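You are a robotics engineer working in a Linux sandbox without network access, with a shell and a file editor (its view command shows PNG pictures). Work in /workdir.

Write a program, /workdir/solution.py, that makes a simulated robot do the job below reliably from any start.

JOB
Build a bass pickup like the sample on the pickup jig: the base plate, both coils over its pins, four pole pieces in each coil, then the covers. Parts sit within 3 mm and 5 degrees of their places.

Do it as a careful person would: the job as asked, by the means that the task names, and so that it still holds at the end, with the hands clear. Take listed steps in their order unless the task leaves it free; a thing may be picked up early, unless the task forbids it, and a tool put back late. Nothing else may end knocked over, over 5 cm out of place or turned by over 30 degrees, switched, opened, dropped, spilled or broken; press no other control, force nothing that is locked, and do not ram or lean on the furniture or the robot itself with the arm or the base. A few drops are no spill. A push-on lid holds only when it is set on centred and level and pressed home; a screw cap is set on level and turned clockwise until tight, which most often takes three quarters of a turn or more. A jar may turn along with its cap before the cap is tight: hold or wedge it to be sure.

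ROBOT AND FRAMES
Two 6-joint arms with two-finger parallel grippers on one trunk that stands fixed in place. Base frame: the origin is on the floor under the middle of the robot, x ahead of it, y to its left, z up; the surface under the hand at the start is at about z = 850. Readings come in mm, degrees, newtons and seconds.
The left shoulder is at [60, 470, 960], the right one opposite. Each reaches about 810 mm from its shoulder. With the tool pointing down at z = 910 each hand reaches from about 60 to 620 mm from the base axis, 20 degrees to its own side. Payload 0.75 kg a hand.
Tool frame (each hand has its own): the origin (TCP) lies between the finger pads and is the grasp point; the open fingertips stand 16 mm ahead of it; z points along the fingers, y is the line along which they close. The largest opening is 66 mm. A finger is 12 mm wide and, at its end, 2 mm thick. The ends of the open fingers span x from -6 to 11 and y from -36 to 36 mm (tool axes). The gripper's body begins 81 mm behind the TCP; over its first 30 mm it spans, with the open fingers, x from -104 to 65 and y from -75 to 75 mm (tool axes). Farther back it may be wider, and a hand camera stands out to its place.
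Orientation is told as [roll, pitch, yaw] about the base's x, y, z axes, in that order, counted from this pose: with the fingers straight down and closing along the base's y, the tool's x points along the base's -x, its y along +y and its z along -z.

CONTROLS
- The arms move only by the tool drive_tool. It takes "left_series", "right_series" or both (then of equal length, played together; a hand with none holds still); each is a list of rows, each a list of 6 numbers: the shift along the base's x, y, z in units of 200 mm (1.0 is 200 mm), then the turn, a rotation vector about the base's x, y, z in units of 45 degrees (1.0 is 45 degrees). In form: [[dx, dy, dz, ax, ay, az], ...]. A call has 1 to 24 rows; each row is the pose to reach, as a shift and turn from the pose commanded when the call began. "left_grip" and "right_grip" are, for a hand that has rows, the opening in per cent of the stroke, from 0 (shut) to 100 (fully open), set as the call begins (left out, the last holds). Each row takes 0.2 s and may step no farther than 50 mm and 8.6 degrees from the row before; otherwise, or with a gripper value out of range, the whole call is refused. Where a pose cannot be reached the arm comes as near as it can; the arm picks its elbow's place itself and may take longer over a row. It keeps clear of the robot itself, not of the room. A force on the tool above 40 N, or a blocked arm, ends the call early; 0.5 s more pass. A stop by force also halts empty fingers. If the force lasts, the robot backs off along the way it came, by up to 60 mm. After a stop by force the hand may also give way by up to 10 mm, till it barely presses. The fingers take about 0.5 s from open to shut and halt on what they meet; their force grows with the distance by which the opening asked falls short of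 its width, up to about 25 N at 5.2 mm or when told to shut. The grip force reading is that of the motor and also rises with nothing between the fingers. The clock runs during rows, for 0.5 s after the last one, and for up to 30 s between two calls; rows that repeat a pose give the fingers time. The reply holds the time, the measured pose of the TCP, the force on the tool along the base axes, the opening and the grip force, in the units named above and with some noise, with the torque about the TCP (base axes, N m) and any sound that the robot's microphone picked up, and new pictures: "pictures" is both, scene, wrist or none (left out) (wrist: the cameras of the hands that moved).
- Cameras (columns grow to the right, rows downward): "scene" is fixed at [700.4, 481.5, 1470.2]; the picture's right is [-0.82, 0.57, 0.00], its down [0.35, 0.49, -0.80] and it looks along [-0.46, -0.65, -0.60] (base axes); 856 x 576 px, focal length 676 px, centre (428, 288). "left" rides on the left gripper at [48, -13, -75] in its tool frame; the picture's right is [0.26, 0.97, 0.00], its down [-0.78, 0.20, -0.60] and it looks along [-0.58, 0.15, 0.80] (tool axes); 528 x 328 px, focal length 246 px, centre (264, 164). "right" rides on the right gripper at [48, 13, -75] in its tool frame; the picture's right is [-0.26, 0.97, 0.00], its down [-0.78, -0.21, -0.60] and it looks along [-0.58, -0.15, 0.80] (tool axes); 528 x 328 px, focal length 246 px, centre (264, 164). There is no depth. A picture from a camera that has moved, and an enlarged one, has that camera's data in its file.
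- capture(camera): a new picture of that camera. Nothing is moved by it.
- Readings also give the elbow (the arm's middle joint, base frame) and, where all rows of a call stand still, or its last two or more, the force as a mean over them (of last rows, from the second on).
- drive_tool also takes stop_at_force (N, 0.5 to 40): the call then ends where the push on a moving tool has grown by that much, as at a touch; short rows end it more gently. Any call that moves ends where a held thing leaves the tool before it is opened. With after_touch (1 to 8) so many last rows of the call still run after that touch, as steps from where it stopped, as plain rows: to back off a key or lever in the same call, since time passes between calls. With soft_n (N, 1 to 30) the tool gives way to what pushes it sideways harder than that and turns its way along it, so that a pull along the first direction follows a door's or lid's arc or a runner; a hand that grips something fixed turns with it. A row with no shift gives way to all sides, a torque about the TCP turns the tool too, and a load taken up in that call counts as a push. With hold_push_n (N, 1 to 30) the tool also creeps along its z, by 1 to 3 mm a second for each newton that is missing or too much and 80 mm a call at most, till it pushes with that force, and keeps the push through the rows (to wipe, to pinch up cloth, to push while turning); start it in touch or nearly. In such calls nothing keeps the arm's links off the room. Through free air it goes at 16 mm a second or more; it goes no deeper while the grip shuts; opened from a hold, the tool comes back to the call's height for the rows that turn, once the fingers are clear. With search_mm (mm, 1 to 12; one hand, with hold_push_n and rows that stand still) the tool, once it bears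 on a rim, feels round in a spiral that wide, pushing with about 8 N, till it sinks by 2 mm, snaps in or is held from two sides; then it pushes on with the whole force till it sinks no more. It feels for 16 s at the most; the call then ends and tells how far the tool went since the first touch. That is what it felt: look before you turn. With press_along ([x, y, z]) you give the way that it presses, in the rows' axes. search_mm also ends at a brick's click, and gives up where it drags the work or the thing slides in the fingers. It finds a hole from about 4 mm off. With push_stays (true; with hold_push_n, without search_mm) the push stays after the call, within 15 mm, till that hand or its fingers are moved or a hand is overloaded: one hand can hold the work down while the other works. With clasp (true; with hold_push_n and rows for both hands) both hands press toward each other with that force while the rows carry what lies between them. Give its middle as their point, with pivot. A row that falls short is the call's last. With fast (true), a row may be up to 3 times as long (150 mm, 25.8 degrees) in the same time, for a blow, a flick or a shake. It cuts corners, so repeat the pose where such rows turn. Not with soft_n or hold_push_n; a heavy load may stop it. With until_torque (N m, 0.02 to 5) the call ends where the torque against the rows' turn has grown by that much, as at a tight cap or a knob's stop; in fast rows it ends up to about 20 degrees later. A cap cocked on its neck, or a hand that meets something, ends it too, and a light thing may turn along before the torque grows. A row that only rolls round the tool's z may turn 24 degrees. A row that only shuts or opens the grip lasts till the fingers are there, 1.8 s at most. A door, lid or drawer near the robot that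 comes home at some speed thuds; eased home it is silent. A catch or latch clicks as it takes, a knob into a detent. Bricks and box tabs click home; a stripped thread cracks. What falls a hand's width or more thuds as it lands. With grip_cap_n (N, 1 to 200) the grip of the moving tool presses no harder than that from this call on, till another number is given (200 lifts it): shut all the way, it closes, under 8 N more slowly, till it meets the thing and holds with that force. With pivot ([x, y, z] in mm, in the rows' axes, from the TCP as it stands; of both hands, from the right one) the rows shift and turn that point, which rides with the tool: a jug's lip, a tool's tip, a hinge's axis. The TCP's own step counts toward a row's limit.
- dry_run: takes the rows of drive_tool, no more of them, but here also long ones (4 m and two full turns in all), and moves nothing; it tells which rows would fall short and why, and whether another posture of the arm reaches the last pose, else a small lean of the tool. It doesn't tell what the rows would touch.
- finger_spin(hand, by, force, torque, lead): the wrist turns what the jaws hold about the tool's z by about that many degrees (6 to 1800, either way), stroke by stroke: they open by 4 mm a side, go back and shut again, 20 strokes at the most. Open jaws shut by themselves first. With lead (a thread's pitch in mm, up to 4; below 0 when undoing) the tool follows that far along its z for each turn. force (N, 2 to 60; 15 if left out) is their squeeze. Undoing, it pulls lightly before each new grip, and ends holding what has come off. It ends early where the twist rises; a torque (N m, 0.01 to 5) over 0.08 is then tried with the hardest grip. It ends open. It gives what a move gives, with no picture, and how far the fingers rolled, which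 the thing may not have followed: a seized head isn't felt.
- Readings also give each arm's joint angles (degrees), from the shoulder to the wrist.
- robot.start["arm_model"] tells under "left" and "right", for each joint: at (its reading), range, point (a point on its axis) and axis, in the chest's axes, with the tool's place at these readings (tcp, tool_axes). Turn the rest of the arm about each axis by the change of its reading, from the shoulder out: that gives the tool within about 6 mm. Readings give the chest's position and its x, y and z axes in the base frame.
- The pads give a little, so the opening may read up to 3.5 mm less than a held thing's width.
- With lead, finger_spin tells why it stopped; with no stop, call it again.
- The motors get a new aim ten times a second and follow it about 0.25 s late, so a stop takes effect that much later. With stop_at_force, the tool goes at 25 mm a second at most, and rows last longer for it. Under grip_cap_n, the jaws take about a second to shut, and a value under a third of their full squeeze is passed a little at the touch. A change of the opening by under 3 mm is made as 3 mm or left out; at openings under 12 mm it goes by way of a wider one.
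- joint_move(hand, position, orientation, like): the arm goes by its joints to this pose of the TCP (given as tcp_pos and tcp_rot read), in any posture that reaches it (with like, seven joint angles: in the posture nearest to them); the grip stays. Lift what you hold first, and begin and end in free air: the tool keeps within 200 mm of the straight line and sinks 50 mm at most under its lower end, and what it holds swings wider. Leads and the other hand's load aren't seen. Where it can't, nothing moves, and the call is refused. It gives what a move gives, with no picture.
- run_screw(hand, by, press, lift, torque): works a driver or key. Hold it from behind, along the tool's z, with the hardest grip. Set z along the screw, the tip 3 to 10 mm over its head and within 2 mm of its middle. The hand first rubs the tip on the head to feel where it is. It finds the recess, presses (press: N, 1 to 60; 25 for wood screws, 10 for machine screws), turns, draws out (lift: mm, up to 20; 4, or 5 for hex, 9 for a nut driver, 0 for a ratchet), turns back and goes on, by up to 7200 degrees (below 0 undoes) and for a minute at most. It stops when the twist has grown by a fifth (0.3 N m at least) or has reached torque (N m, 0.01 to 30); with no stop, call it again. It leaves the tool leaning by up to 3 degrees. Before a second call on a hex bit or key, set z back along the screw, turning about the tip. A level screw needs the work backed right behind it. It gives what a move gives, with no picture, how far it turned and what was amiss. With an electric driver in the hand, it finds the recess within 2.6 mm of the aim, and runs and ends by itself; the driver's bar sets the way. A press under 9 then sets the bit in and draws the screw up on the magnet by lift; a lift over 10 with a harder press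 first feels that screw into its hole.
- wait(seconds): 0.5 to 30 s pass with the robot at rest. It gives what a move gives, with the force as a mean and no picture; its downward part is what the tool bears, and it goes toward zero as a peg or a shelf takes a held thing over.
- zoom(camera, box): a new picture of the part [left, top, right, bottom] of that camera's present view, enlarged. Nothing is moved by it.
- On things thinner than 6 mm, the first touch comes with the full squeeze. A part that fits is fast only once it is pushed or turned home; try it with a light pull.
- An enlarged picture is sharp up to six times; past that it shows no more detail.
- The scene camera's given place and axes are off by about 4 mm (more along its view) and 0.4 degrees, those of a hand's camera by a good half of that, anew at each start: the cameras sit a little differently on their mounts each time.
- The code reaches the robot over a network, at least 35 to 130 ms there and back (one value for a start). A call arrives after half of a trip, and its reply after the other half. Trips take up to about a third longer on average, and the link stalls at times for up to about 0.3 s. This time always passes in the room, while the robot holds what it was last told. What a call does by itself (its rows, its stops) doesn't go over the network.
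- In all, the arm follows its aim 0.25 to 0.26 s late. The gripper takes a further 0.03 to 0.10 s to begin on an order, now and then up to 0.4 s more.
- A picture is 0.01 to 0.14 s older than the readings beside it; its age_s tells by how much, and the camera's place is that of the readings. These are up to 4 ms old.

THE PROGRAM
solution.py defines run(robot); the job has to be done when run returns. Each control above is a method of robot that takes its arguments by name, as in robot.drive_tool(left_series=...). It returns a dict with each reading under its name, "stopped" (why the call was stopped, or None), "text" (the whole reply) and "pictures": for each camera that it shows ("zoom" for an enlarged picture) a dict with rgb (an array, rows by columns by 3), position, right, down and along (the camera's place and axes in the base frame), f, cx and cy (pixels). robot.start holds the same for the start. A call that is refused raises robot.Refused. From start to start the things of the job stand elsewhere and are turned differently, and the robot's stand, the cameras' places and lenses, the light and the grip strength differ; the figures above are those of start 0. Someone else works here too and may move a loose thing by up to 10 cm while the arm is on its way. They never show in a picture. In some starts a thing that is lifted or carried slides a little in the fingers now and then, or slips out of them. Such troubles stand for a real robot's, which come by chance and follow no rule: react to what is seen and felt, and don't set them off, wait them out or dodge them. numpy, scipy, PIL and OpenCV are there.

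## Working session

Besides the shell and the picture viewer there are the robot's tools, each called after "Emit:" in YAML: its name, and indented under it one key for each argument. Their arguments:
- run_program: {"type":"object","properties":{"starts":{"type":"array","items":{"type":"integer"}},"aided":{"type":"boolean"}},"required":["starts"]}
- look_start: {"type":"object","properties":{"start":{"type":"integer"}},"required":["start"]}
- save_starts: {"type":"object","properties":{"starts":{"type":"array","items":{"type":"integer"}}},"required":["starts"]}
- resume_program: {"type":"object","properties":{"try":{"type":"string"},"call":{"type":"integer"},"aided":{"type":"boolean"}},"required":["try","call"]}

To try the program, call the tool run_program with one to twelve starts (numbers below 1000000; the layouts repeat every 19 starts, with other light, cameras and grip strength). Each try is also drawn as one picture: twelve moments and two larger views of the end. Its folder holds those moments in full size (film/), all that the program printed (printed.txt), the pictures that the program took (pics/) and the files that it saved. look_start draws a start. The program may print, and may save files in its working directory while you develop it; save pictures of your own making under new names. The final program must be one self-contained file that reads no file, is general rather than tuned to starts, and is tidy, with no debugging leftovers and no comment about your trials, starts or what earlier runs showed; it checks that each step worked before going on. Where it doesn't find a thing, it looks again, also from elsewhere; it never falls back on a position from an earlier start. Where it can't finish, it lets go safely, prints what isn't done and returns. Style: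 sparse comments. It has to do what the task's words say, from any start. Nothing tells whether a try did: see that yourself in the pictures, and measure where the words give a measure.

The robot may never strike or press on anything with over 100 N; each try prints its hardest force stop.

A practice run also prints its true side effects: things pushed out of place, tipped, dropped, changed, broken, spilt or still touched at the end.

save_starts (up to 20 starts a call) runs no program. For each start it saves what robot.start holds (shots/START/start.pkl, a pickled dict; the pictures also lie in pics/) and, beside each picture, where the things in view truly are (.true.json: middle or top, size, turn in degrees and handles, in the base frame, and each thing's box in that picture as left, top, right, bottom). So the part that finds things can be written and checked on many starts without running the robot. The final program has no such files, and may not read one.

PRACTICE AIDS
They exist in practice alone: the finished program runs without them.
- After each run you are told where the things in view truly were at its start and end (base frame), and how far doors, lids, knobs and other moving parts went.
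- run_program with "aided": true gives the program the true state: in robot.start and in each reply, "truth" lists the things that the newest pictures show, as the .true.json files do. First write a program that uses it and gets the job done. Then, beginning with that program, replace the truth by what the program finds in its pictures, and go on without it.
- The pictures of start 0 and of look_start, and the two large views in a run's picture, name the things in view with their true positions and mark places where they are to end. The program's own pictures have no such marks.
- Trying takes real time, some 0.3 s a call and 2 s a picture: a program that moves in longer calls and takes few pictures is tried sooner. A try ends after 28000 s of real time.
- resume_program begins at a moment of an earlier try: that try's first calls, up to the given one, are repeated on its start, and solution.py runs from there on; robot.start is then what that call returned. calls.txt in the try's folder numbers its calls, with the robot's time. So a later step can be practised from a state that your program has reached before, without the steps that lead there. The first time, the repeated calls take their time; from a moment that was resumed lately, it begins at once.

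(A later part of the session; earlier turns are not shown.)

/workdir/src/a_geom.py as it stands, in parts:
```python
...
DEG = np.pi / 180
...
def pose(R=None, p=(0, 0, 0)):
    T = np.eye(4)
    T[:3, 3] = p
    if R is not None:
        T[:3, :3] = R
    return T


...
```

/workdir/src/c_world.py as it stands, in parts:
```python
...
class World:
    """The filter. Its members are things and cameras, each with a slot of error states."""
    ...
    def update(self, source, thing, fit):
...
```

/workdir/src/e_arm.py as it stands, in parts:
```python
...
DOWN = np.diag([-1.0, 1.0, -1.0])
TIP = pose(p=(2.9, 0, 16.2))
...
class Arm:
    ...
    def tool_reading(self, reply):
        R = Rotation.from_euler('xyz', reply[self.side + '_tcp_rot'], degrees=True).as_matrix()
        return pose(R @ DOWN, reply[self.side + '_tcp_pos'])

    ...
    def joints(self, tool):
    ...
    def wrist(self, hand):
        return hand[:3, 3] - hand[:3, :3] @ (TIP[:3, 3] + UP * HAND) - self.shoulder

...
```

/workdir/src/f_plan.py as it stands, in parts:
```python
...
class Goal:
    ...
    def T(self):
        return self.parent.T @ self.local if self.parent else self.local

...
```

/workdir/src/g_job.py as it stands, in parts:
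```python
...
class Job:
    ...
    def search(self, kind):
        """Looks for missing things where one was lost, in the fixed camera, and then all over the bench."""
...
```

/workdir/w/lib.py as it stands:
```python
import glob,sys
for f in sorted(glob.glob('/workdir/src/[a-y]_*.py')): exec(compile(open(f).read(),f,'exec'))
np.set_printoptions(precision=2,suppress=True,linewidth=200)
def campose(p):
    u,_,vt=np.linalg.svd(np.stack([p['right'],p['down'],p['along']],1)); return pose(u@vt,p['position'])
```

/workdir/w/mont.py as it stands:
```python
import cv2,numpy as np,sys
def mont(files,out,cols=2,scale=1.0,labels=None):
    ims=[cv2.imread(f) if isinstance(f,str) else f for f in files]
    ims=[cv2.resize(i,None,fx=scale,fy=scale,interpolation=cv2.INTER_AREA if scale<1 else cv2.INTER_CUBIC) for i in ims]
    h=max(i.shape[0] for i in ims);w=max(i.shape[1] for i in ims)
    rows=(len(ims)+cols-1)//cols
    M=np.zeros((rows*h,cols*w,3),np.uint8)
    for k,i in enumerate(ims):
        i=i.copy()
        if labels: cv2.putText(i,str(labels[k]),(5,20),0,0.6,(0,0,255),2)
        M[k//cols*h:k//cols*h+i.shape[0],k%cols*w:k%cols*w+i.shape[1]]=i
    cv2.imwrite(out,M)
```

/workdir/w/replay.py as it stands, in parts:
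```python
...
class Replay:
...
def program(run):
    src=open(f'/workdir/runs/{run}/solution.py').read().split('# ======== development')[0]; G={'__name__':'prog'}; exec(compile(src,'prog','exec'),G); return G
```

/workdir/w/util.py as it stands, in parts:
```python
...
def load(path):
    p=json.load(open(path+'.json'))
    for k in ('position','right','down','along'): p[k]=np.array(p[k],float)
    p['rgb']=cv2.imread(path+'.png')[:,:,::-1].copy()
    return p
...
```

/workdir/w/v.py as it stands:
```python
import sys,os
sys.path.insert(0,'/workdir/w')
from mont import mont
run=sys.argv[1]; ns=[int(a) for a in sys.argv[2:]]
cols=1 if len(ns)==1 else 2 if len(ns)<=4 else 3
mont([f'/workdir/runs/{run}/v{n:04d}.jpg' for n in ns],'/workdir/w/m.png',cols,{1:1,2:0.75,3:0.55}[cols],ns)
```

```bash
cd /workdir; for s in 0 4 6 8 9 13; do echo "== $s"; grep -E 'MISHAP|BLOCKED|PRESS|NOT |REFUSED|STOPPED|SOUND|REVIEW|cpu|SEARCH' runs/012_start$s/trace.txt | cut -c1-260 | sed 's/array//g' | cut -c1-230; grep -E 'PLACED' runs/012_start$s/trace.txt | sed 's/.*PLACED//' | tr -d '\n' | sed 's/pole//g; s/  */ /g'; echo; done; ls runs/012_start0 | grep -v jpg; ls runs/012_start0/film
```

```text
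== 0
[140 147s]     BLOCKED [1.2 3.2] 13.7
[200 205s] REFUSED joint_move {'hand': 'right', 'position': [491.8272072558376, -95.90703295957238, 956.5593530653016], 'like': [41.37246200034572, 41.753163086483916, 0.0, 46.28165395226811, -1.3734889094115232, 84.13033564212473
[200 205s] MISHAP the right arm cannot go there: it found no way there; nothing moved
[367 378s]     BLOCKED [1.3 1.8] 10.8
[662 661s] REVIEW [([ 1.1, -0.3]), ([0.5, 0.3]), ([0.6, 0.3]), ([ 0.9, -0. ]), ([0.7, 0.1]), ([0.6, 0. ]), ([0.1, 0.1]), ([0.2, 0. ]), ([0.4, 0. ]), ([0.5, 0. ]), ([0.3, 0. ]), ([0.7, 0.1]), ([0.
[663 663s] cpu 48
 plate [ 0.73 -0.02] coil [0.76 0.08] coil [ 0.34 -0.01] [0.21 0. ] [0.44 0.02] [ 0.48 -0.01] [0.13 0.05] [0.52 0.04] [0.54 0.01] [0.3 0.02] [0.19 0.01] cover [0.53 0.01] cover [0.12 0.03]
== 4
[35 36s] SEARCH pole None
[415 523s]     BLOCKED [2.  6.5] 15.2
[668 770s] SEARCH pole None
[759 943s] MISHAP the pole is not where it was
[759 943s] SEARCH pole [436.02  20.98 854.01]
[1003 1280s] REVIEW [([ 1.3, -0.2]), ([0.2, 0.4]), ([0.3, 0.4]), ([ 0.9, -0.1]), ([ 0.5, -0. ]), ([ 0.8, -0. ]), ([ 0.5, -0. ]), ([ 0.4, -0.1]), ([ 0.1, -0. ]), ([ 0.5, -0. ]), ([ 0.4, -0. ]), ([ 0.7,
[1004 1281s] cpu 503
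 plate [ 0.62 -0.01] coil [0.6 0.16] coil [0.25 0.12] [ 0.43 -0.01] [0.31 0.04] [ 0.29 -0. ] [0.35 0.01] [ 0.42 -0.02] [ 0.26 -0.02] [ 0.27 -0.02] [ 0.38 -0. ] cover [ 0.7 -0.06] cover [ 0.35 -0.09]
== 6
[74 83s] NOT SEATED plate [0.45 5.1 ]
[74 83s] PRESS
[82 91s]     BLOCKED [1.  4.2] 7.3
[186 190s]     BLOCKED [0.5 1.9] 6.7
[494 533s]     BLOCKED [1.2 3.6] 3.1
[607 664s]     BLOCKED [0.7 2.2] 9.0
[678 738s]     BLOCKED [0.6 1.8] 5.0
[799 846s] REVIEW [([1. , 0.9]), ([1. , 0.5]), ([0.7, 0.7]), ([ 0.9, -0.2]), ([ 1.4, -0.1]), ([ 0.9, -0. ]), ([0.6, 0. ]), ([ 0.3, -0.2]), ([ 0.4, -0.1]), ([ 0.3, -0. ]), ([0.3, 0. ]), ([0.3, 0. ]), a
[800 848s] cpu 159
 plate [0.81 0.14] coil [0.46 0.29] coil [0.49 0.06] [ 0.28 -0.04] [0.3 0. ] [ 0.21 -0.02] [ 0.14 -0. ] [0.26 0.02] [ 0.46 -0.02] [0.25 0.01] [0.41 0.03] cover [ 0.26 -0.01] cover [ 0.47 -0.04]
== 8
[34 38s] SEARCH pole None
[261 321s] REFUSED joint_move {'hand': 'left', 'position': [490.0402429483406, 39.76022393780776, 961.139893609408], 'like': [44.98975048297219, 40.51340802867002, 0.0, 49.57979895030506, 0.0762973121235308, 69.99639911822048, 5.6
[261 321s] MISHAP the left arm cannot go there: it found no way there; nothing moved
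[283 362s] NOT PICKED
[306 402s]     BLOCKED [0.7 2.1] 8.0
[722 831s] MISHAP the cover is not where it was
[722 831s] SEARCH cover [ 585.73 -179.57  858.14]
[768 871s] REVIEW [([ 0.4, -0.4]), ([0.7, 0.2]), ([0.5, 0.2]), ([ 0.5, -0. ]), ([ 0.4, -0. ]), ([ 0.2, -0. ]), ([ 0.6, -0. ]), ([ 0.3, -0. ]), ([ 0.4, -0. ]), ([0.6, 0. ]), ([0.5, 0.1]), ([0.6, 0.2]),
[769 874s] cpu 197
 plate [ 0.47 -0.02] coil [ 1.09 -0.05] coil [ 0.36 -0.07] [ 0.13 -0.02] [0.53 0.02] [0.3 0. ] [ 0.38 -0.01] [0.52 0.05] [ 0.26 -0.01] [ 0.36 -0. ] [0.35 0.03] cover [0.49 0.08] cover [0.64 0.03]
== 9
[209 201s] REFUSED joint_move {'hand': 'left', 'position': [403.0732731826417, -3.5678778006785876, 965.4105132964881], 'like': [49.27865382624519, 37.40195218456554, 0.0, 54.64826672095374, 14.88714658743217, 72.51045165599102, 1
[209 201s] MISHAP the left arm cannot go there: it found no way there; nothing moved
[216 207s]     BLOCKED [0.7 2.4] 7.3
[467 462s] NOT PICKED
[576 560s]     BLOCKED [1.4 3. ] 7.2
[589 570s]     BLOCKED [1.5 3.2] 10.7
[649 618s] REVIEW [([ 0.8, -0.4]), ([0.6, 0.3]), ([0.4, 0.4]), ([ 0.4, -0.2]), ([ 0.4, -0. ]), ([0.3, 0. ]), ([0.7, 0.1]), ([0.3, 0.1]), ([0.7, 0.1]), ([0.2, 0.1]), ([0.1, 0.1]), ([0.1, 0.1]), ([
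[650 621s] cpu 83
 plate [ 0.13 -0.13] coil [0.78 0.01] coil [0.23 0.02] [ 0.17 -0.02] [ 0.36 -0.01] [0.28 0.01] [0.5 0.07] [0.2 0.05] [0.55 0.02] [0.15 0.01] [0.08 0.04] cover [0.25 0.04] cover [ 0.84 -0.02]
== 13
[168 159s]     BLOCKED [1.3 5.1] 15.1
[181 169s]     BLOCKED [0.9 4.4] 14.8
[192 178s]     BLOCKED [1.4 5.6] 15.8
[539 468s] REVIEW [([ 1.4, -0.2]), ([0.6, 0.3]), ([0.5, 0.4]), ([ 0., -0.]), ([ 0.7, -0.1]), ([0.2, 0. ]), ([0.2, 0.1]), ([ 1., -0.]), ([ 0.7, -0. ]), ([ 0.1, -0. ]), ([0., 0.]), ([0.2, 0. ]), ([
[540 470s] cpu 35
 plate [ 0.24 -0.02] coil [0.57 0.08] coil [0.2 0.03] [0.32 0.02] [ 0.51 -0.01] [0.36 0.03] [0.37 0.04] [ 0.5 -0. ] [0.57 0.01] [0.26 0.01] [0.17 0.02] cover [ 0.11 -0.03] cover [0.31 0.01]
calls.txt
film
film.png
log.pkl
pics
printed.txt
solution.py
trace.txt
00_0s.png
01_34s.png
02_69s.png
03_102s.png
04_127s.png
05_174s.png
06_217s.png
07_300s.png
08_371s.png
09_511s.png
10_597s.png
11_663s.png
```

View /workdir/runs/012_start8/film.png

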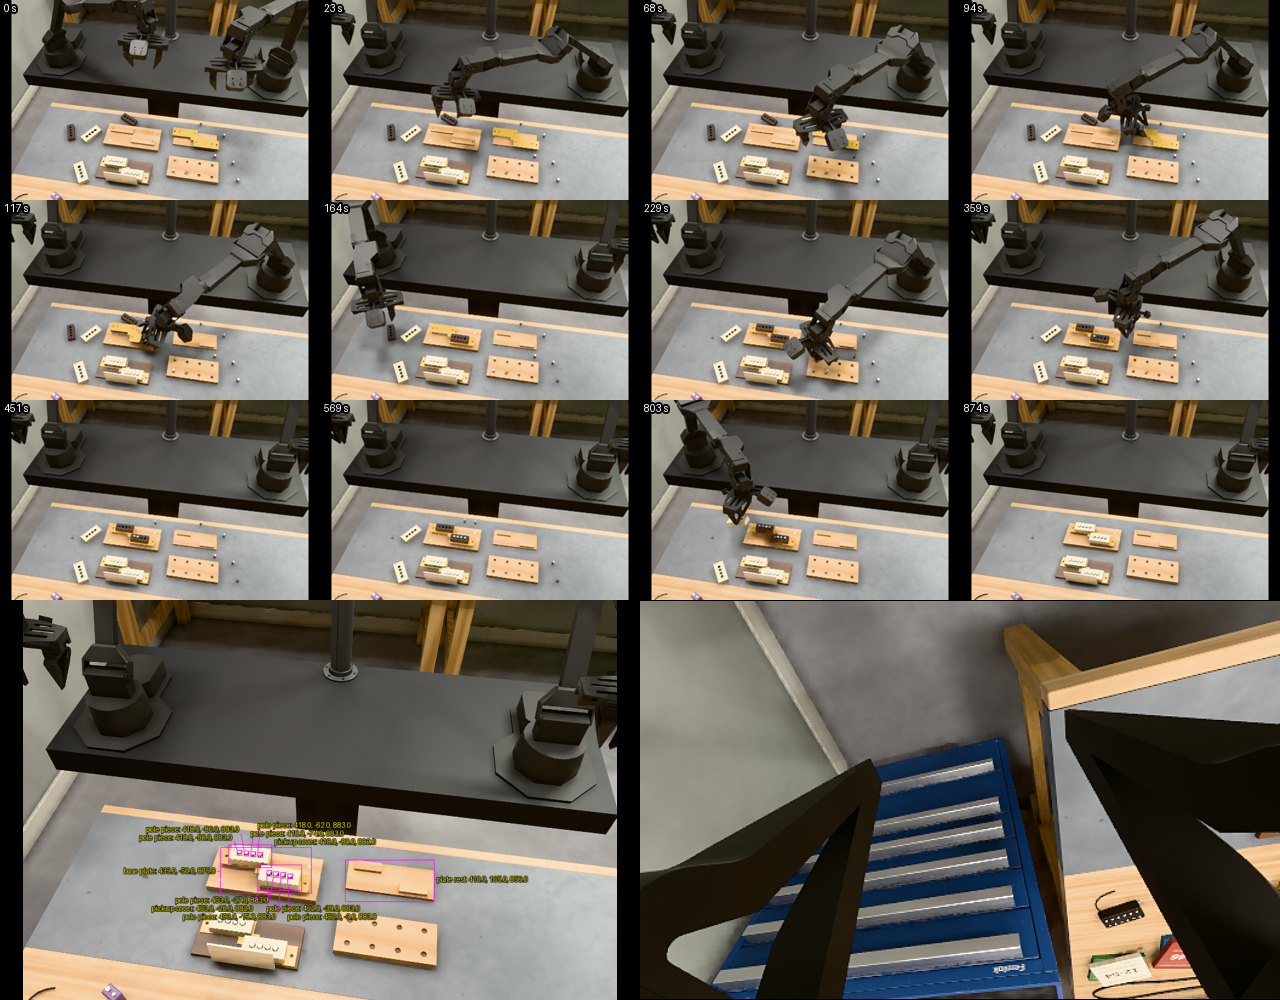

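```bash
cd /workdir/w; cat > t20.py <<'EOF'
from lib import *
import pickle
for run in sys.argv[1:]:
    log=pickle.load(open(f'../runs/{run}/log.pkl','rb'))
    class R: pass
    r=R(); r.start=pickle.load(open('../shots/0/start.pkl','rb')); r.start.update({k:v for k,v in log[0][2].items() if k!='cams'})
    w=World(); arms={s:Arm(r,w,s) for s in('left','right')}
    last=log[0][2]; spans=[]
    for name,kw,rep in log:
        if name=='joint_move':
            a=arms[kw['hand']]; T=pose(Rotation.from_euler('xyz',kw['orientation'],degrees=True).as_matrix()@DOWN,kw['position'])
            sp=norm(a.wrist(T@TIP)); spans.append(sp)
            if 'refused' in rep:
                T0=a.tool_reading(last)
                print(run,a.side,'from',T0[:3,3],a.joints(T0)/DEG,'span %.1f'%norm(a.wrist(T0@TIP)),'\n   to',T[:3,3],a.joints(T)/DEG,'span %.1f'%sp, np.round(last[a.side+'_joint angles']), np.round(last[('left' if a.side=='right' else 'right')+'_tcp_pos']))
        if 'left_tcp_pos' in rep: last=rep
    print(run,'max spans',np.sort(spans)[-6:])
EOF
python3 t20.py 012_start0 012_start8 012_start9 012_start6; cd ..; awk -F'[][ ]' '$2>=150 && $2<=206' runs/012_start13/trace.txt | cut -c1-150
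```

```text
012_start0 right from [492.4 -99.7 934.4] [ 40.19  44.26  45.71   1.07  85.1  159.78] span 578.6 
   to [491.83 -95.91 956.56] [  41.37   41.75   46.28   -1.37   84.13 -176.75] span 577.7 [ 40.  44.   0.  46.   1.  85. 160.] [ 258.  474. 1086.]
012_start0 max spans [587.64 588.24 588.83 589.22 590.05 590.51]
012_start8 left from [530.   99.6 942.8] [-45.97  40.63  55.4   25.61  68.87 114.95] span 561.4 
   to [490.04  39.76 961.14] [-44.99  40.51  49.58  -0.08  70.    -5.6 ] span 572.2 [  46.   41.    0.   55.  -26.   69. -115.] [ 250. -462. 1086.]
012_start8 max spans [588.28 589.13 590.42 590.55 592.05 594.02]
012_start9 left from [447.9  46.9 949.1] [-47.31  40.78  49.66  -0.5   80.06 -15.82] span 572.1 
   to [403.07  -3.57 965.41] [ -49.28   37.4    54.65  -14.89   72.51 -137.84] span 562.9 [47. 41.  0. 50.  1. 80. 16.] [ 249. -479. 1086.]
012_start9 max spans [574.54 575.23 576.09 577.83 584.18 591.08]
012_start6 max spans [582.28 583.05 584.42 588.84 589.17 589.68]
[150 144s]    match pole q 0.64 n 50 chi 4 [-0.7  0.1 -0.1] [-0.1 -0.   0.5]
[151 145s]       move r [ 476.1 -104.9  879. ] miss [-0.4 -0.1  0. ] off 0.4 F [2.9, 3.6, 1.2] w 20.3
[152 146s]       move r [ 476.1 -104.9  866.5] miss [ 1.1 -0.2  1.2] off 1.1 F [1.9, -0.2, 2.2] w 20.3
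[153 146s]       move r [ 476.1 -104.9  866.5] miss [0.6 0.1 0.7] off 0.6 F [9.2, 8.0, -0.5] w 20.3
[154 147s]     grip r 0 -> 6.5
[155 148s]       move r [ 475.5 -105.2  867.8] miss [0.3 0.1 0.8] off 0.2 F [-1.9, -1.8, -1.4] w 6.5
[156 149s]       move r [ 475.5 -105.2  879.2] miss [-0.2  0.2 -0.3] off 0.3 F [0.8, 0.7, -2.9] w 6.5
[157 150s]       move r [ 475.5 -105.2  893.2] miss [-0.6 -0.3 -0.3] off 0.6 F [0.5, 1.8, -2.4] w 6.5
[157 150s] picked [0.6 0.  9.2] yaw 180.0 tilt 0.2
[158 151s]       move r [ 474.9 -105.4  927.2] miss [0.4 0.4 0.2] off 0.6 F [1.4, 0.7, -3.2] w 6.5
[159 152s]       move r [ 405.4 -233.   927.2] miss [ 0.6  0.5 -0.1] off 0.8 F [5.1, 4.9, 1.0] w 6.5
[160 153s]       move r [ 405.4 -233.   912.2] miss [0.3 0.5 0.9] off 0.5 F [1.1, 0.6, 2.2] w 6.5
[162 154s]    in hand q 0.42 0.48 n 24 change [-0.  -0.  -2.4] [0. 0. 0.] wide [1.  0.1 0. ]
[162 154s]    match jig q 0.66 n 24 chi 0 [ 0.1 -0.1 -0.1] [-0. -0. -0.]
[162 154s]    match plate q 0.55 n 45 chi 1 [0.2 0.  0. ] [ 0. -0. -0.]
[162 154s]    match coil q 0.64 n 71 chi 2 [ 0.1 -0.2  0.1] [ 0.  -0.   0.1]
[162 154s]    match coil q 0.67 n 17 chi 1 [-0.   0.1  0.1] [-0.  0.  0.]
[163 155s]       move r [ 405.6 -232.9  900.8] miss [ 0.3  0.2 -0.1] off 0.4 F [1.6, 1.3, 2.2] w 6.5
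[164 156s]       move r [ 405.6 -232.9  896.8] miss [0.  0.1 0.3] off 0.1 F [1.9, 0.1, 4.2] w 6.5
[166 157s]    in hand q 0.29 0.42 n 24 change [-0. -0. -2.] [ 0. -0.  0.] wide [-0.2 -8.2  0. ]
[166 157s]    match jig q 0.60 n 26 chi 1 [-0.1  0.   0.1] [ 0.  0. -0.]
[166 157s]    match plate q 0.55 n 42 chi 1 [-0.2  0.   0. ] [-0. -0.  0.]
[166 157s]    match coil q 0.61 n 71 chi 1 [ 0.  -0.1  0.1] [ 0. -0.  0.]
[166 157s]    match coil q 0.69 n 17 chi 0 [0.  0.1 0.1] [-0.  0. -0.]
[167 158s]       move r [ 405.6 -232.9  891.2] miss [0.9 0.5 5.1] off 1.1 F [-1.1, -0.1, 14.5] w 6.5
[168 159s]       move r [ 405.6 -232.9  891.2] miss [1.1 0.6 5.1] off 1.3 F [-1.2, -1.1, 15.1] w 6.5
[168 159s]     BLOCKED [1.3 5.1] 15.1
[169 160s]       move r [ 406.7 -232.3  896.9] miss [ 0.1  0.3 -0.3] off 0.3 F [0.4, 0.3, -3.9] w 6.5
[170 160s]       move r [ 406.7 -232.3  903.2] miss [-0.7 -0.  -0.2] off 0.7 F [0.6, -0.3, -3.3] w 6.5
[171 161s]       move r [ 405.6 -232.9  901.2] miss [ 0.3 -0.1  1.4] off 0.4 F [0.3, -0.2, 1.7] w 6.5
[172 162s]       move r [ 405.6 -232.9  897.2] miss [-0.5 -0.2 -0.4] off 0.6 F [1.3, 0.4, 2.0] w 6.5
[173 163s]       move r [ 405.6 -232.9  897.2] miss [-0.2 -0.6 -1.1] off 0.6 F [4.8, 3.8, -0.2] w 6.5
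[175 164s]    in hand q 0.38 0.44 n 24 change [ 0.2  0.  -1.3] [ 1.  -3.6  0. ] wide [ 1.  -3.6  0. ]
[175 164s]    match jig q 0.65 n 26 chi 0 [-0.1  0.1 -0.1] [-0. -0. -0.]
[175 164s]    match plate q 0.56 n 41 chi 0 [0.1 0.1 0.1] [ 0.   0.  -0.1]
[175 164s]    match coil q 0.62 n 70 chi 1 [ 0.2 -0.1  0.1] [0. 0. 0.]
[175 164s]    match coil q 0.70 n 17 chi 0 [0.1 0.  0. ] [ 0.  0. -0.]
[176 165s]       move r [ 405.7 -232.5  897.4] miss [ 0.1 -1.2 -1.1] off 1.2 F [5.4, 3.9, 0.0] w 6.5
[177 166s]       move r [ 405.7 -232.5  897.4] miss [-0.3 -0.8  0.1] off 0.8 F [1.2, 1.3, -2.5] w 6.5
[178 167s]       move r [ 405.7 -232.5  897.4] miss [1.1 1.  0.7] off 1.6 F [-2.9, -1.7, -0.3] w 6.5
[179 168s]       move r [ 405.7 -232.5  897.4] miss [0.2 0.4 0.3] off 0.5 F [-0.1, -0.7, 0.8] w 6.5
[180 168s]       move r [ 405.7 -232.5  891.9] miss [0.4 0.2 4.4] off 0.4 F [-0.8, -1.4, 15.0] w 6.5
[181 169s]       move r [ 405.7 -232.5  891.9] miss [0.7 0.3 4.4] off 0.9 F [0.4, 0.6, 14.8] w 6.5
[181 169s]     BLOCKED [0.9 4.4] 14.8
[182 170s]       move r [ 406.4 -232.2  897. ] miss [-0.1  0.2 -0.4] off 0.2 F [-0.8, 0.0, -3.0] w 6.5
[183 171s]       move r [ 406.4 -232.2  903.9] miss [-0.2  0.  -0.1] off 0.2 F [0.0, 0.4, -4.1] w 6.5
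[184 171s]       move r [ 405.6 -231.6  901.9] miss [0.7 0.4 1.9] off 0.9 F [-2.4, -1.9, 1.1] w 6.5
[185 172s]       move r [ 405.6 -231.6  897.9] miss [ 0.5 -0.2  0.1] off 0.5 F [0.7, -0.2, 2.5] w 6.5
[186 173s]       move r [ 405.6 -231.6  897.9] miss [-0.4  0.1 -0.7] off 0.4 F [5.4, 2.7, -1.1] w 6.5
[188 174s]    in hand q 0.49 0.58 n 24 change [-0.1 -0.1 -2.1] [0.1 0.  0. ] wide [0.4 0.8 0. ]
[188 174s]    match jig q 0.62 n 30 chi 1 [ 0.  -0.1 -0.2] [-0. -0. -0.]
[188 174s]    match plate q 0.54 n 36 chi 0 [ 0.1 -0.1  0.1] [ 0.   0.  -0.1]
[188 174s]    match coil q 0.62 n 75 chi 0 [ 0.1 -0.1 -0. ] [ 0. -0. -0.]
[188 174s]    match coil q 0.69 n 17 chi 0 [ 0.  -0.1  0. ] [0. 0. 0.]
[189 175s]       move r [ 405.9 -231.8  896.6] miss [-0.5  0.9  0.3] off 1.1 F [-5.2, -3.7, -0.8] w 6.5
[190 176s]       move r [ 405.9 -231.8  896.6] miss [0.1 0.2 0.6] off 0.2 F [-3.3, -2.2, -0.9] w 6.5
[191 177s]       move r [ 405.9 -231.8  891.1] miss [1.  0.6 5.6] off 1.2 F [-0.2, -0.4, 16.0] w 6.5
[192 178s]       move r [ 405.9 -231.8  891.1] miss [1.1 0.7 5.6] off 1.4 F [-0.7, -1.3, 15.8] w 6.5
[192 178s]     BLOCKED [1.4 5.6] 15.8
[193 178s]       move r [ 407.  -231.2  897.3] miss [-0.1  0.1 -0.4] off 0.1 F [1.6, 0.6, -3.5] w 6.5
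[194 179s]       move r [ 407.  -231.2  903.1] miss [0.4 0.2 0.2] off 0.4 F [1.0, 0.0, -3.5] w 6.5
[195 180s]       move r [ 405.9 -233.6  901.1] miss [-0.9 -1.3 -0.3] off 1.6 F [1.7, 0.3, 1.5] w 6.5
[196 181s]       move r [ 405.9 -233.6  897.1] miss [ 0.2  0.  -0.1] off 0.3 F [0.6, 0.2, 2.1] w 6.5
[198 182s]    in hand q 0.40 0.52 n 25 change [-0.  -0.  -2.5] [0. 0. 0.] wide [-0.2 -2.9  0. ]
[198 182s]    match jig q 0.64 n 25 chi 1 [ 0.1 -0.   0.2] [-0.  -0.1  0. ]
[198 182s]    match plate q 0.57 n 40 chi 1 [ 0.2 -0.   0.1] [ 0. -0. -0.]
[198 182s]    match coil q 0.62 n 67 chi 0 [ 0.1 -0.   0.1] [0. 0. 0.]
[198 182s]    match coil q 0.69 n 17 chi 0 [0.1 0.  0. ] [0. 0. 0.]
[199 183s]       move r [ 405.9 -233.5  890.8] miss [-0.3 -0.8 -0.3] off 0.8 F [0.6, 0.5, 2.1] w 6.5
[200 184s]       move r [ 405.9 -233.5  888.6] miss [-0.1 -0.3 -0.3] off 0.4 F [0.7, 0.5, 2.0] w 6.5
[201 184s]       move r [ 405.7 -233.9  888.1] miss [-0.   0.1  0. ] off 0.1 F [2.3, 1.3, 0.6] w 6.5
[202 185s]     grip r 15.0 -> 14.6
[203 186s]       move r [ 405.7 -233.9  888.7] miss [0.5 0.3 0.5] off 0.5 F [-0.5, -0.6, -3.8] w 14.6
[204 187s]       move r [ 405.7 -233.9  900.1] miss [ 0.2 -0.2  0.2] off 0.3 F [1.1, 0.7, -3.7] w 14.6
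[205 188s]       move r [ 405.7 -233.9  912.1] miss [-0.1  0.1  0.5] off 0.1 F [0.9, -0.2, -3.6] w 14.6
```

```bash
cd /workdir; python3 w/v.py 012_start13 162 166 188 198; awk -F'[][ ]' '$2>=194 && $2<=200' runs/012_start0/trace.txt | cut -c1-150; python3 - <<'EOF'
import pickle,glob,numpy as np
D=[]
for f in glob.glob('/workdir/runs/012_*/log.pkl'):
    log=pickle.load(open(f,'rb')); last=log[0][2]
    for n,kw,r in log:
        if n=='joint_move' and 'refused' not in r:
            k=kw['hand']+'_joint angles'; D.append(np.abs(np.array(r[k])-last[k]))
        if 'left_tcp_pos' in r: last=r
D=np.array(D); print(np.sort(D[:,6])[::-1][:60].round()); print(len(D))
print(log[0][2]['arm_model']['right'].get('range'))
EOF
```

```text
[194 196s]    match jig q 0.63 n 38 chi 1 [-0.1 -0.2 -0.3] [-0. -0.  0.]
[194 196s]    match plate q 0.52 n 60 chi 1 [-0.1  0.   0. ] [-0.  -0.   0.1]
[194 196s]    match coil q 0.61 n 114 chi 0 [ 0.  -0.1  0.1] [0. 0. 0.]
[194 196s]    match coil q 0.65 n 23 chi 0 [-0.1 -0.   0. ] [ 0. -0.  0.]
[194 196s]    match pole q 0.54 n 38 chi 0 [-0.1 -0.2  0. ] [-0. -0. -0.]
[194 196s] PLACED pole [0.21 0.  ]
[194 196s] ROUTE pole [494.9 -91.2 858. ] yaw 90.3 tilt 0.1 cost 1.8 right goal [ 402.  -223.3  873.2] yaw 90.5 tilt 0.0
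[195 200s]       move r [494.9 -91.2 918.5] miss [-1.   1.1 -0. ] off 1.5 F [-8.2, -6.2, -1.8] w 14.6
[196 201s]       move r [494.9 -91.2 913. ] miss [-0.5 -0.1 -0.3] off 0.5 F [10.9, 8.1, 0.5] w 14.6
[197 203s]     grip r 20.0 -> 19.7
[199 204s]    match pole q 0.60 n 50 chi 2 [-0.2  0.3 -0.1] [  0.   -0.  -22.2]
[200 205s]       move r [494.7 -91.6 918.5] miss [-0.2 -0.3  1. ] off 0.4 F [0.0, 0.8, -2.3] w 19.7
[200 205s] REFUSED joint_move {'hand': 'right', 'position': [491.8272072558376, -95.90703295957238, 956.5593530653016], 'like': [41.37246200034572, 41
[200 205s] MISHAP the right arm cannot go there: it found no way there; nothing moved
[200 205s] ROUTE pole [421.5 -39.7 850. ] yaw 0.5 tilt 0.0 cost 1.1 right goal [ 402.  -223.4  873.2] yaw 90.5 tilt 0.0
[305. 237. 226. 226. 219. 216. 213. 207. 198. 197. 191. 171. 164. 162.
 162. 162. 162. 162. 162. 162. 161. 161. 161. 161. 161. 157. 157. 156.
 156. 154. 152. 152. 146. 146. 142. 142. 142. 142. 142. 142. 141. 141.
 141. 139. 138. 138. 137. 137. 135. 134. 130. 129. 129. 129. 127. 127.
 122. 121. 119. 114.]
2677
[[-175.0, 175.0], [-104.0, 70.0], [0.0, 0.0], [2.0, 178.0], [-175.0, 175.0], [-105.0, 126.0], [-175.0, 175.0]]
```

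View /workdir/w/m.png

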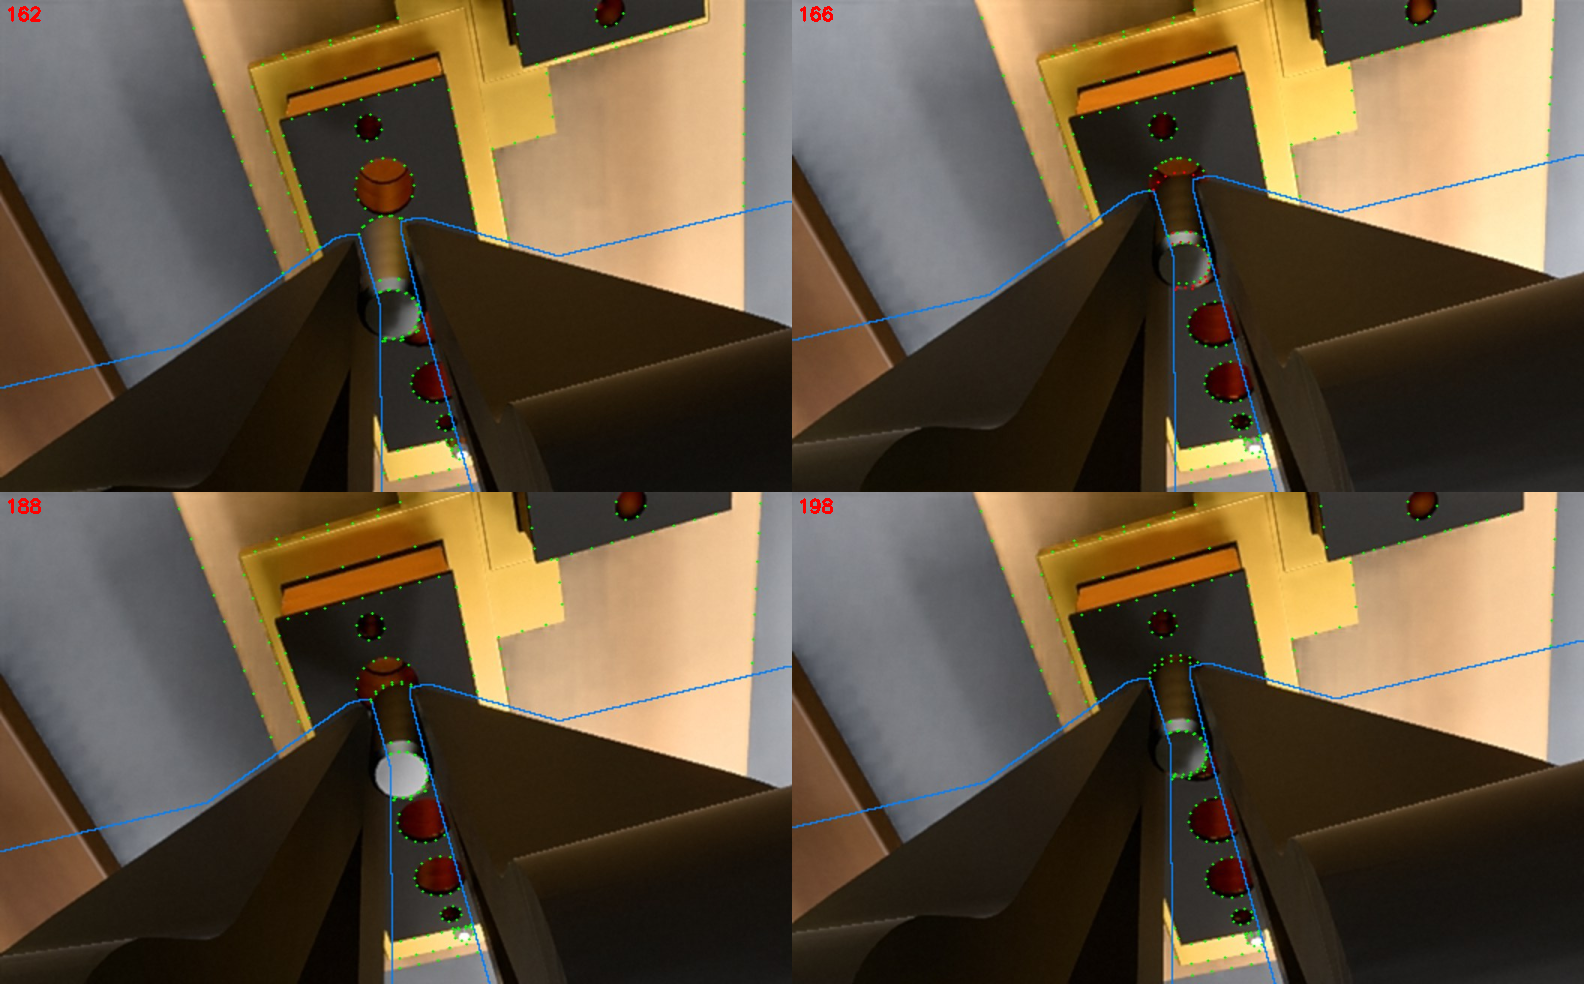

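```bash
cd /workdir; cat > w/t21.py <<'EOF'
import re,sys,glob
for f in sorted(glob.glob(f'/workdir/runs/{sys.argv[1]}_*/trace.txt')):
    kind=None; out=[]
    for l in open(f):
        if 'ROUTE' in l: kind=l.split('ROUTE ')[1].split()[0]
        if kind==sys.argv[2]:
            if ' picked' in l: out.append('\n  '+re.sub(r'\s+',' ',l.split('picked')[1]).replace('yaw','').replace('tilt','t'))
            m=re.search(r'in hand q (\S+) (\S+) n (\d+) change \[(.*?)\] \[(.*?)\] wide \[(.*?)\]',l)
            if m: c=m[4].split(); out.append(' | %s/%s n%s x%s z%s w%s'%(m[1][1:],m[2][1:],m[3],c[0],c[2],m[6].split()[1]))
            if 'BLOCKED' in l: out.append(' BLK'+l.split('BLOCKED')[1].split(']')[0].split()[-1])
            if 'SET DOWN' in l: out.append(' (down)')
    print(f[14:-10],*out,sep='')
EOF
python3 w/t21.py 012 pole | cut -c1-200 | awk 'NR<=200' | sed 's/-0\. /0 /g' | head -75; cat w/replay.py
```

```text
012_start0
   [-0.3 0. 6.5]  -179.9 t 0.2  | .43/.45 n21 x0 z0.8 w0.2 | .38/.45 n21 x0 z0.8 w0.4
   [0.5 0. 7.3]  -179.9 t 0.0  | .42/.44 n22 x0 z-0.3 w0.3 | .44/.49 n23 x0 z-0.3 w-8.1
   [-0.5 0. 7.2]  179.8 t 17.9  | .47/.49 n22 x0. z0.5 w0.1 | .42/.44 n27 x0. z0.5 w0.6
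   [0.8 0. 7.5]  180.0 t 11.9  | .42/.61 n16 x-0.7 z-0.7 w1.1 (down)
   [0.1 0. 9. ]  -179.7 t 5.9  | .36/.34 n21 x0 z-0.9 w-0.1 | .40/.39 n21 x0 z-0.8 w-9.2
   [0.6 0. 7.8]  179.8 t 12.2  | .39/.58 n18 x-0.6 z-0.6 w1.1 BLK1.8 (down)
   [-0.6 0. 8. ]  -180.0 t 6.0  | .46/.51 n20 x0. z0.3 w0.1 | .40/.48 n22 x0. z0.3 w-5.9
   [0.7 0. 7.2]  179.7 t 12.1  | .48/.58 n18 x0 z-0.7 w1. (down)
   [0.5 0. 7.7]  180.0 t 6.0  | .45/.41 n20 x0 z-1. w0.3 | .29/.45 n24 x-0.2 z1.6 w-5.4
   [-0.1 0. 8. ]  -179.8 t 11.9  | .64/.61 n19 x0 z0.2 w0.4 (down)
   [-0.2 0. 10.1]  -179.9 t 5.9  | .44/.22 n23 x0 z-1.2 w-11.2 | .28/.41 n27 x0. z2.1 w-3.2
   [0.2 0. 8.3]  -179.8 t 6.1  | .35/.42 n19 x0 z-0.4 w0.2 | .38/.47 n19 x0 z-0.4 w-8.1
012_start13
   [0.6 0. 9.2]  180.0 t 0.2  | .42/.48 n24 x0 z-2.4 w0.1 | .29/.42 n24 x0 z-2. w-8.2 BLK5.1 | .38/.44 n24 x0.2 z-1.3 w-3.6 BLK4.4 | .49/.58 n24 x-0.1 z-2.1 w0.8 BLK5.6 | .40/.52 n25 x0 z-2.5 w-
   [-0.1 0. 7.2]  -179.9 t 12.1  | .50/.56 n27 x0. z0.2 w0.2 | .53/.54 n26 x0. z0.2 w0.6
   [-0.4 0. 8.4]  179.7 t 6.2  | .43/.44 n24 x-0.1 z-1.1 w0.2 | .27/.26 n24 x0. z2.4 w-0.7
   [0.3 0. 7.1]  -179.8 t 0.1  | .45/.47 n23 x0 z-0.1 w0.2 | .45/.47 n24 x0 z-0.2 w-4.9
   [-0.4 0. 7.5]  180.0 t 6.1  | .48/.49 n22 x0 z0.3 w-0.1 | .49/.48 n22 x0 z0.2 w-4.7
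   [0.6 0. 8.2]  180.0 t 23.9  | .38/.48 n42 x-0.3 z-1.8 w-3.5 | .44/.43 n43 x-0.3 z-1.9 w-3.5
   [0.3 0. 8. ]  -179.9 t 18.0  | .58/.59 n29 x0.1 z1.6 w0.1 | .52/.52 n27 x0. z1.6 w0.6
   [0.8 0. 8.4]  180.0 t 24.2  | .55/.56 n30 x0. z0.2 w0.3 | .54/.55 n30 x0. z0.2 w0.5
012_start4
   [-0.5 0. 8.6]  179.9 t 12.0  | .60/.61 n25 x0.1 z0.2 w-0.1 | .56/.58 n25 x0.1 z0.2 w0.2
   [0 0. 8.6]  -179.8 t 18.0  | .61/.62 n26 x0.1 z-0.2 w0 | .51/.52 n27 x0. z-0.2 w0.4
   [0.2 0. 9.5]  179.9 t 0.1  | .43/.29 n24 x0. z0. w-5.1 | .22/.44 n27 x0.2 z1.1 w-4.9 BLK6.5 | .47/.48 n26 x0. z-0.2 w0.2
   [-2.4 0. 6. ]  -179.7 t 29.7  | .50/.55 n30 x0. z-0.1 w0.6 | .53/.53 n31 x0.1 z-0.1 w0.7
   [0.5 0. 8.2]  179.7 t 29.9  | .65/.65 n24 x0 z0 w0.3 (down)
   [-0.1 0. 8.7]  -179.8 t 0.0  | .52/.52 n24 x0. z0.3 w0 | .48/.43 n23 x0. z0.3 w3.
   [-0.8 0. 7.7]  -179.9 t 29.9  | .61/.62 n24 x0. z0.4 w0.3 (down)
   [-0.4 0. 8. ]  -179.8 t 0.2  | .49/.51 n24 x0. z0.7 w-0.1 | .39/.41 n25 x0. z0.6 w0.3
   [0.3 0. 8. ]  180.0 t 30.1  | .62/.63 n24 x0. z0 w0.3 (down)
   [0.1 0. 8.6]  -180.0 t 0.1  | .42/.44 n24 x0.1 z1. w-0.2 | .38/.45 n25 x0. z1. w-6.7
   [-2.6 0. 9.1]  -179.1 t 77.9  | .51/.51 n28 x0 z0.9 w-0.4 (down)
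   [1. 0. 8.6]  179.9 t 40.0  | .53/.54 n26 x-0.1 z-0.4 w-0.3 (down)
   [0.4 0. 8.3]  -179.9 t 0.1  | .47/.47 n23 x0 z0.2 w0.1 | .44/.47 n23 x0. z0.1 w0.1
012_start6
   [-0.4 0. 8. ]  179.7 t 17.9  | .59/.60 n23 x-0.1 z-0.1 w0.4 BLK1.9 (down)
   [0. 0. 8.3]  179.9 t 5.9  | .59/.62 n25 x0.1 z0.7 w-0.2 | .60/.62 n25 x0.1 z0.7 w-0.1
   [-2.1 0. 9.8]  179.9 t 29.5  | .58/.61 n25 x0 z0.1 w0. (down)
   [-0.2 0. 7.3]  179.9 t 0.1  | .48/.49 n21 x0 z0.1 w0.3 | .42/.44 n24 x0 z0. w-6.9
   [0.3 0. 8.6]  -179.8 t 18.0  | .60/.60 n22 x-0.1 z0.2 w0.2 (down)
   [-0.1 0. 7.7]  179.8 t 6.1  | .52/.58 n22 x0.1 z0.8 w-0.4 | .51/.52 n22 x0. z0.8 w-0.4
   [0.6 0. 8.3]  179.8 t 0.4  | .50/.51 n24 x0. z0.3 w-0.2 (down)
   [0.3 0. 8.8]  179.9 t 5.9  | .61/.61 n23 x0. z-0.2 w0.1 | .54/.55 n21 x0 z-0.3 w0.4
   [0.1 0. 8.3]  -180.0 t 0.3  | .53/.54 n23 x0. z0.4 w-0.1 (down)
   [0.4 0. 7.7]  -179.8 t 17.9  | .59/.62 n22 x0 z-0.4 w0.3 | .61/.60 n26 x0 z-0.3 w0.2 BLK3.6 | .63/.63 n22 x0 z-0.3 w0.3
   [-0.1 0. 14.3]  -179.9 t 18.0  | .33/.58 n29 x-0.7 z0.7 w0.1 (down)
   [0.5 0. 9.4]  -179.9 t 18.1  | .58/.58 n25 x0 z-0.7 w0.2 | .59/.60 n25 x0. z-0.7 w0.4
   [0.9 0. 7.8]  -179.9 t 0.2  | .53/.54 n21 x-0.1 z-0.2 w0. BLK2.2 (down)
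   [0.1 0. 8.7]  179.9 t 11.9  | .50/.19 n24 x0.1 z0.8 w12.1 | .46/.45 n22 x0. z1. w0.2
   [0.2 0. 7.4]  -179.7 t 0.3  | .52/.53 n24 x-0.1 z0.5 w0. BLK1.8 (down)
   [-0.3 0. 7.4]  180.0 t 11.9  | .57/.58 n25 x0. z0.2 w0.1 | .56/.56 n24 x0. z0.2 w0.3
012_start8
   [0 0. 8.8]  180.0 t 5.8  | .47/.48 n23 x0 z-0.2 w0.6 (down)
   [0.2 0. 7.6]  180.0 t 17.8  | .59/.62 n23 x-0.2 z-0.4 w-0.1 | .52/.58 n26 x-0.2 z-0.4 w0.4
   [-0.3 0. 12.9]  179.9 t 30.1  | .32/.33 n39 x-0.2 z-0.2 w0.8 (down)
   [0.5 0. 8. ]  -179.8 t 0.4  | .37/.50 n20 x0 z-0.2 w1.3 BLK2.1 (down)
   [0.1 0. 7.2]  179.9 t 23.9  | .55/.55 n30 x0. z0.4 w0.2 | .51/.53 n30 x0. z0.3 w0.8
   [-0.4 0. 8.6]  -179.9 t 30.1  | .53/.54 n36 x-0.1 z0.9 w0.7 | .53/.56 n39 x-0.1 z0.8 w0.4
   [-0.1 0. 8.1]  -179.8 t 30.0  | .52/.51 n37 x-0.3 z1.4 w-3.4 | .50/.54 n41 x-0.3 z1.7 w-2.7
   [0.1 0. 8.3]  -179.8 t 6.0  | .51/.45 n22 x0. z0.2 w0.4 (down)
   [0.4 0. 8.2]  -179.9 t 0.2  | .39/.41 n26 x0 z0.4 w-0.3 | .42/.42 n26 x0 z0.3 w-0.2
   [-0.3 0. 7.5]  179.8 t 5.9  | .42/.40 n20 x0 z-0.6 w0.5 (down)
   [-0.4 0. 8.1]  -179.9 t 0.1  | .43/.46 n25 x0. z1.6 w-0.1 | .43/.43 n25 x0. z1.3 w-4.7
   [-0.6 0. 7.1]  179.9 t 5.9  | .43/.43 n19 x0 z0.2 w0.5 (down)
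   [-0.6 0. 6.6]  -179.9 t 5.9  | .54/.56 n24 x0. z0.6 w-0.2 | .48/.55 n26 x0 z0.7 w0.3
   [0.4 0. 7.7]  179.8 t 6.1  | .42/.47 n25 x0 z-0.3 w0.1 | .44/.39 n22 x0 z-0.6 w-0.1
012_start9
   [0 0. 8.]  179.9 t 18.0  | .48/.53 n21 x0. z-0.1 w3.4 | .49/.56 n23 x-0.1 z-0.1 w1.5
   [0.3 0. 8. ]  -179.9 t 18.0  | .43/.41 n23 x-0.2 z-0.8 w2.8 BLK2.4 (down)
   [-0.1 0. 7.9]  179.8 t 24.0  | .48/.48 n21 x0. z0.3 w0.1 | .47/.55 n19 x0. z0.1 w0.4
   [ 0.2 0. 11.8]  179.9 t 24.1  | .52/.53 n23 x0.1 z-0.1 w-0.1 | .45/.44 n23 x0 z-0.1 w0.4
   [-0.1 0. 8.7]  179.9 t 30.2  | .62/.61 n22 x0. z-0.2 w0.5 | .62/.61 n21 x0 z-0.1 w0.3
   [0 0. 8.1]  -180.0 t 0.2  | .49/.55 n20 x0. z0. w0.4 (down)
import pickle,glob,cv2,numpy as np,os,sys
class End(BaseException): pass
class Replay:
    class Refused(Exception): pass
    def __init__(s,run):
        s.L=pickle.load(open(f'/workdir/runs/{run}/log.pkl','rb')); s.i=0; d=f'/workdir/runs/{run}/pics'
        s.F=sorted((f for f in glob.glob(d+'/*.png') if not os.path.basename(f).startswith('000_')),key=lambda f:int(os.path.basename(f).split('_')[0]))
        s.start=dict(s.L[0][2]); s.start['pictures']={k:dict(v,rgb=cv2.imread(f'{d}/000_{k}.png')[:,:,::-1].copy()) for k,v in s.start['cams'].items()}
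    def __getattr__(s,name):
        def call(**kw):
            s.i+=1
            if s.i>=len(s.L): raise End()
            n,k,r=s.L[s.i]
            if n!=name: print('diverged at',s.i,n,name); raise End()
            if 'refused' in r: raise s.Refused(r['refused'])
            r=dict(r,text=''); r['pictures']={c:dict(v,rgb=cv2.imread(s.F.pop(0))[:,:,::-1].copy()) for c,v in r['cams'].items()}
            return r
        return call
def program(run):
    src=open(f'/workdir/runs/{run}/solution.py').read().split('# ======== development')[0]; G={'__name__':'prog'}; exec(compile(src,'prog','exec'),G); return G
```

```bash
cd /workdir/w; cat > t22.py <<'EOF'
from replay import *
import io,contextlib
for run in sys.argv[1:]:
    G=program(run); D=[]; J=G['Job']; f=J.in_hand; st={'pick':0}
    def g(self,arm,picture,knocked):
        r=f(self,arm,picture,knocked)
        D.append(dict(run=run,n=rb.i,pick=st['pick'],kind=arm.held.kind,rgb=picture.rgb,f=picture.f,centre=picture.centre,mask=np.packbits(picture.mask),eye=arm.eye.copy(),taken=arm.taken.copy(),grasp=arm.grasp.copy(),width=arm.width,side=arm.side))
        return r
    J.in_hand=g; p=J.pick
    def pk(self,*a): st['pick']+=1; return p(self,*a)
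    J.pick=pk
    rb=Replay(run)
    try: G['run'](rb)
    except End: print('ended early')
    pickle.dump(D,open(f'held_{run}.pkl','wb')); print(run,len(D),flush=True)
EOF
export OMP_NUM_THREADS=1 OPENBLAS_NUM_THREADS=1; python3 t22.py 012_start0 012_start13 012_start6 & python3 t22.py 012_start9 012_start8; wait
```

```text
Trying again: the right arm cannot go there: it found no way there; nothing moved
012_start0 32
012_start13 30
Trying again: the left arm cannot go there: it found no way there; nothing moved
012_start9 31
012_start6 35
Trying again: the left arm cannot go there: it found no way there; nothing moved
Trying again: the cover is not where it was
012_start8 32
```

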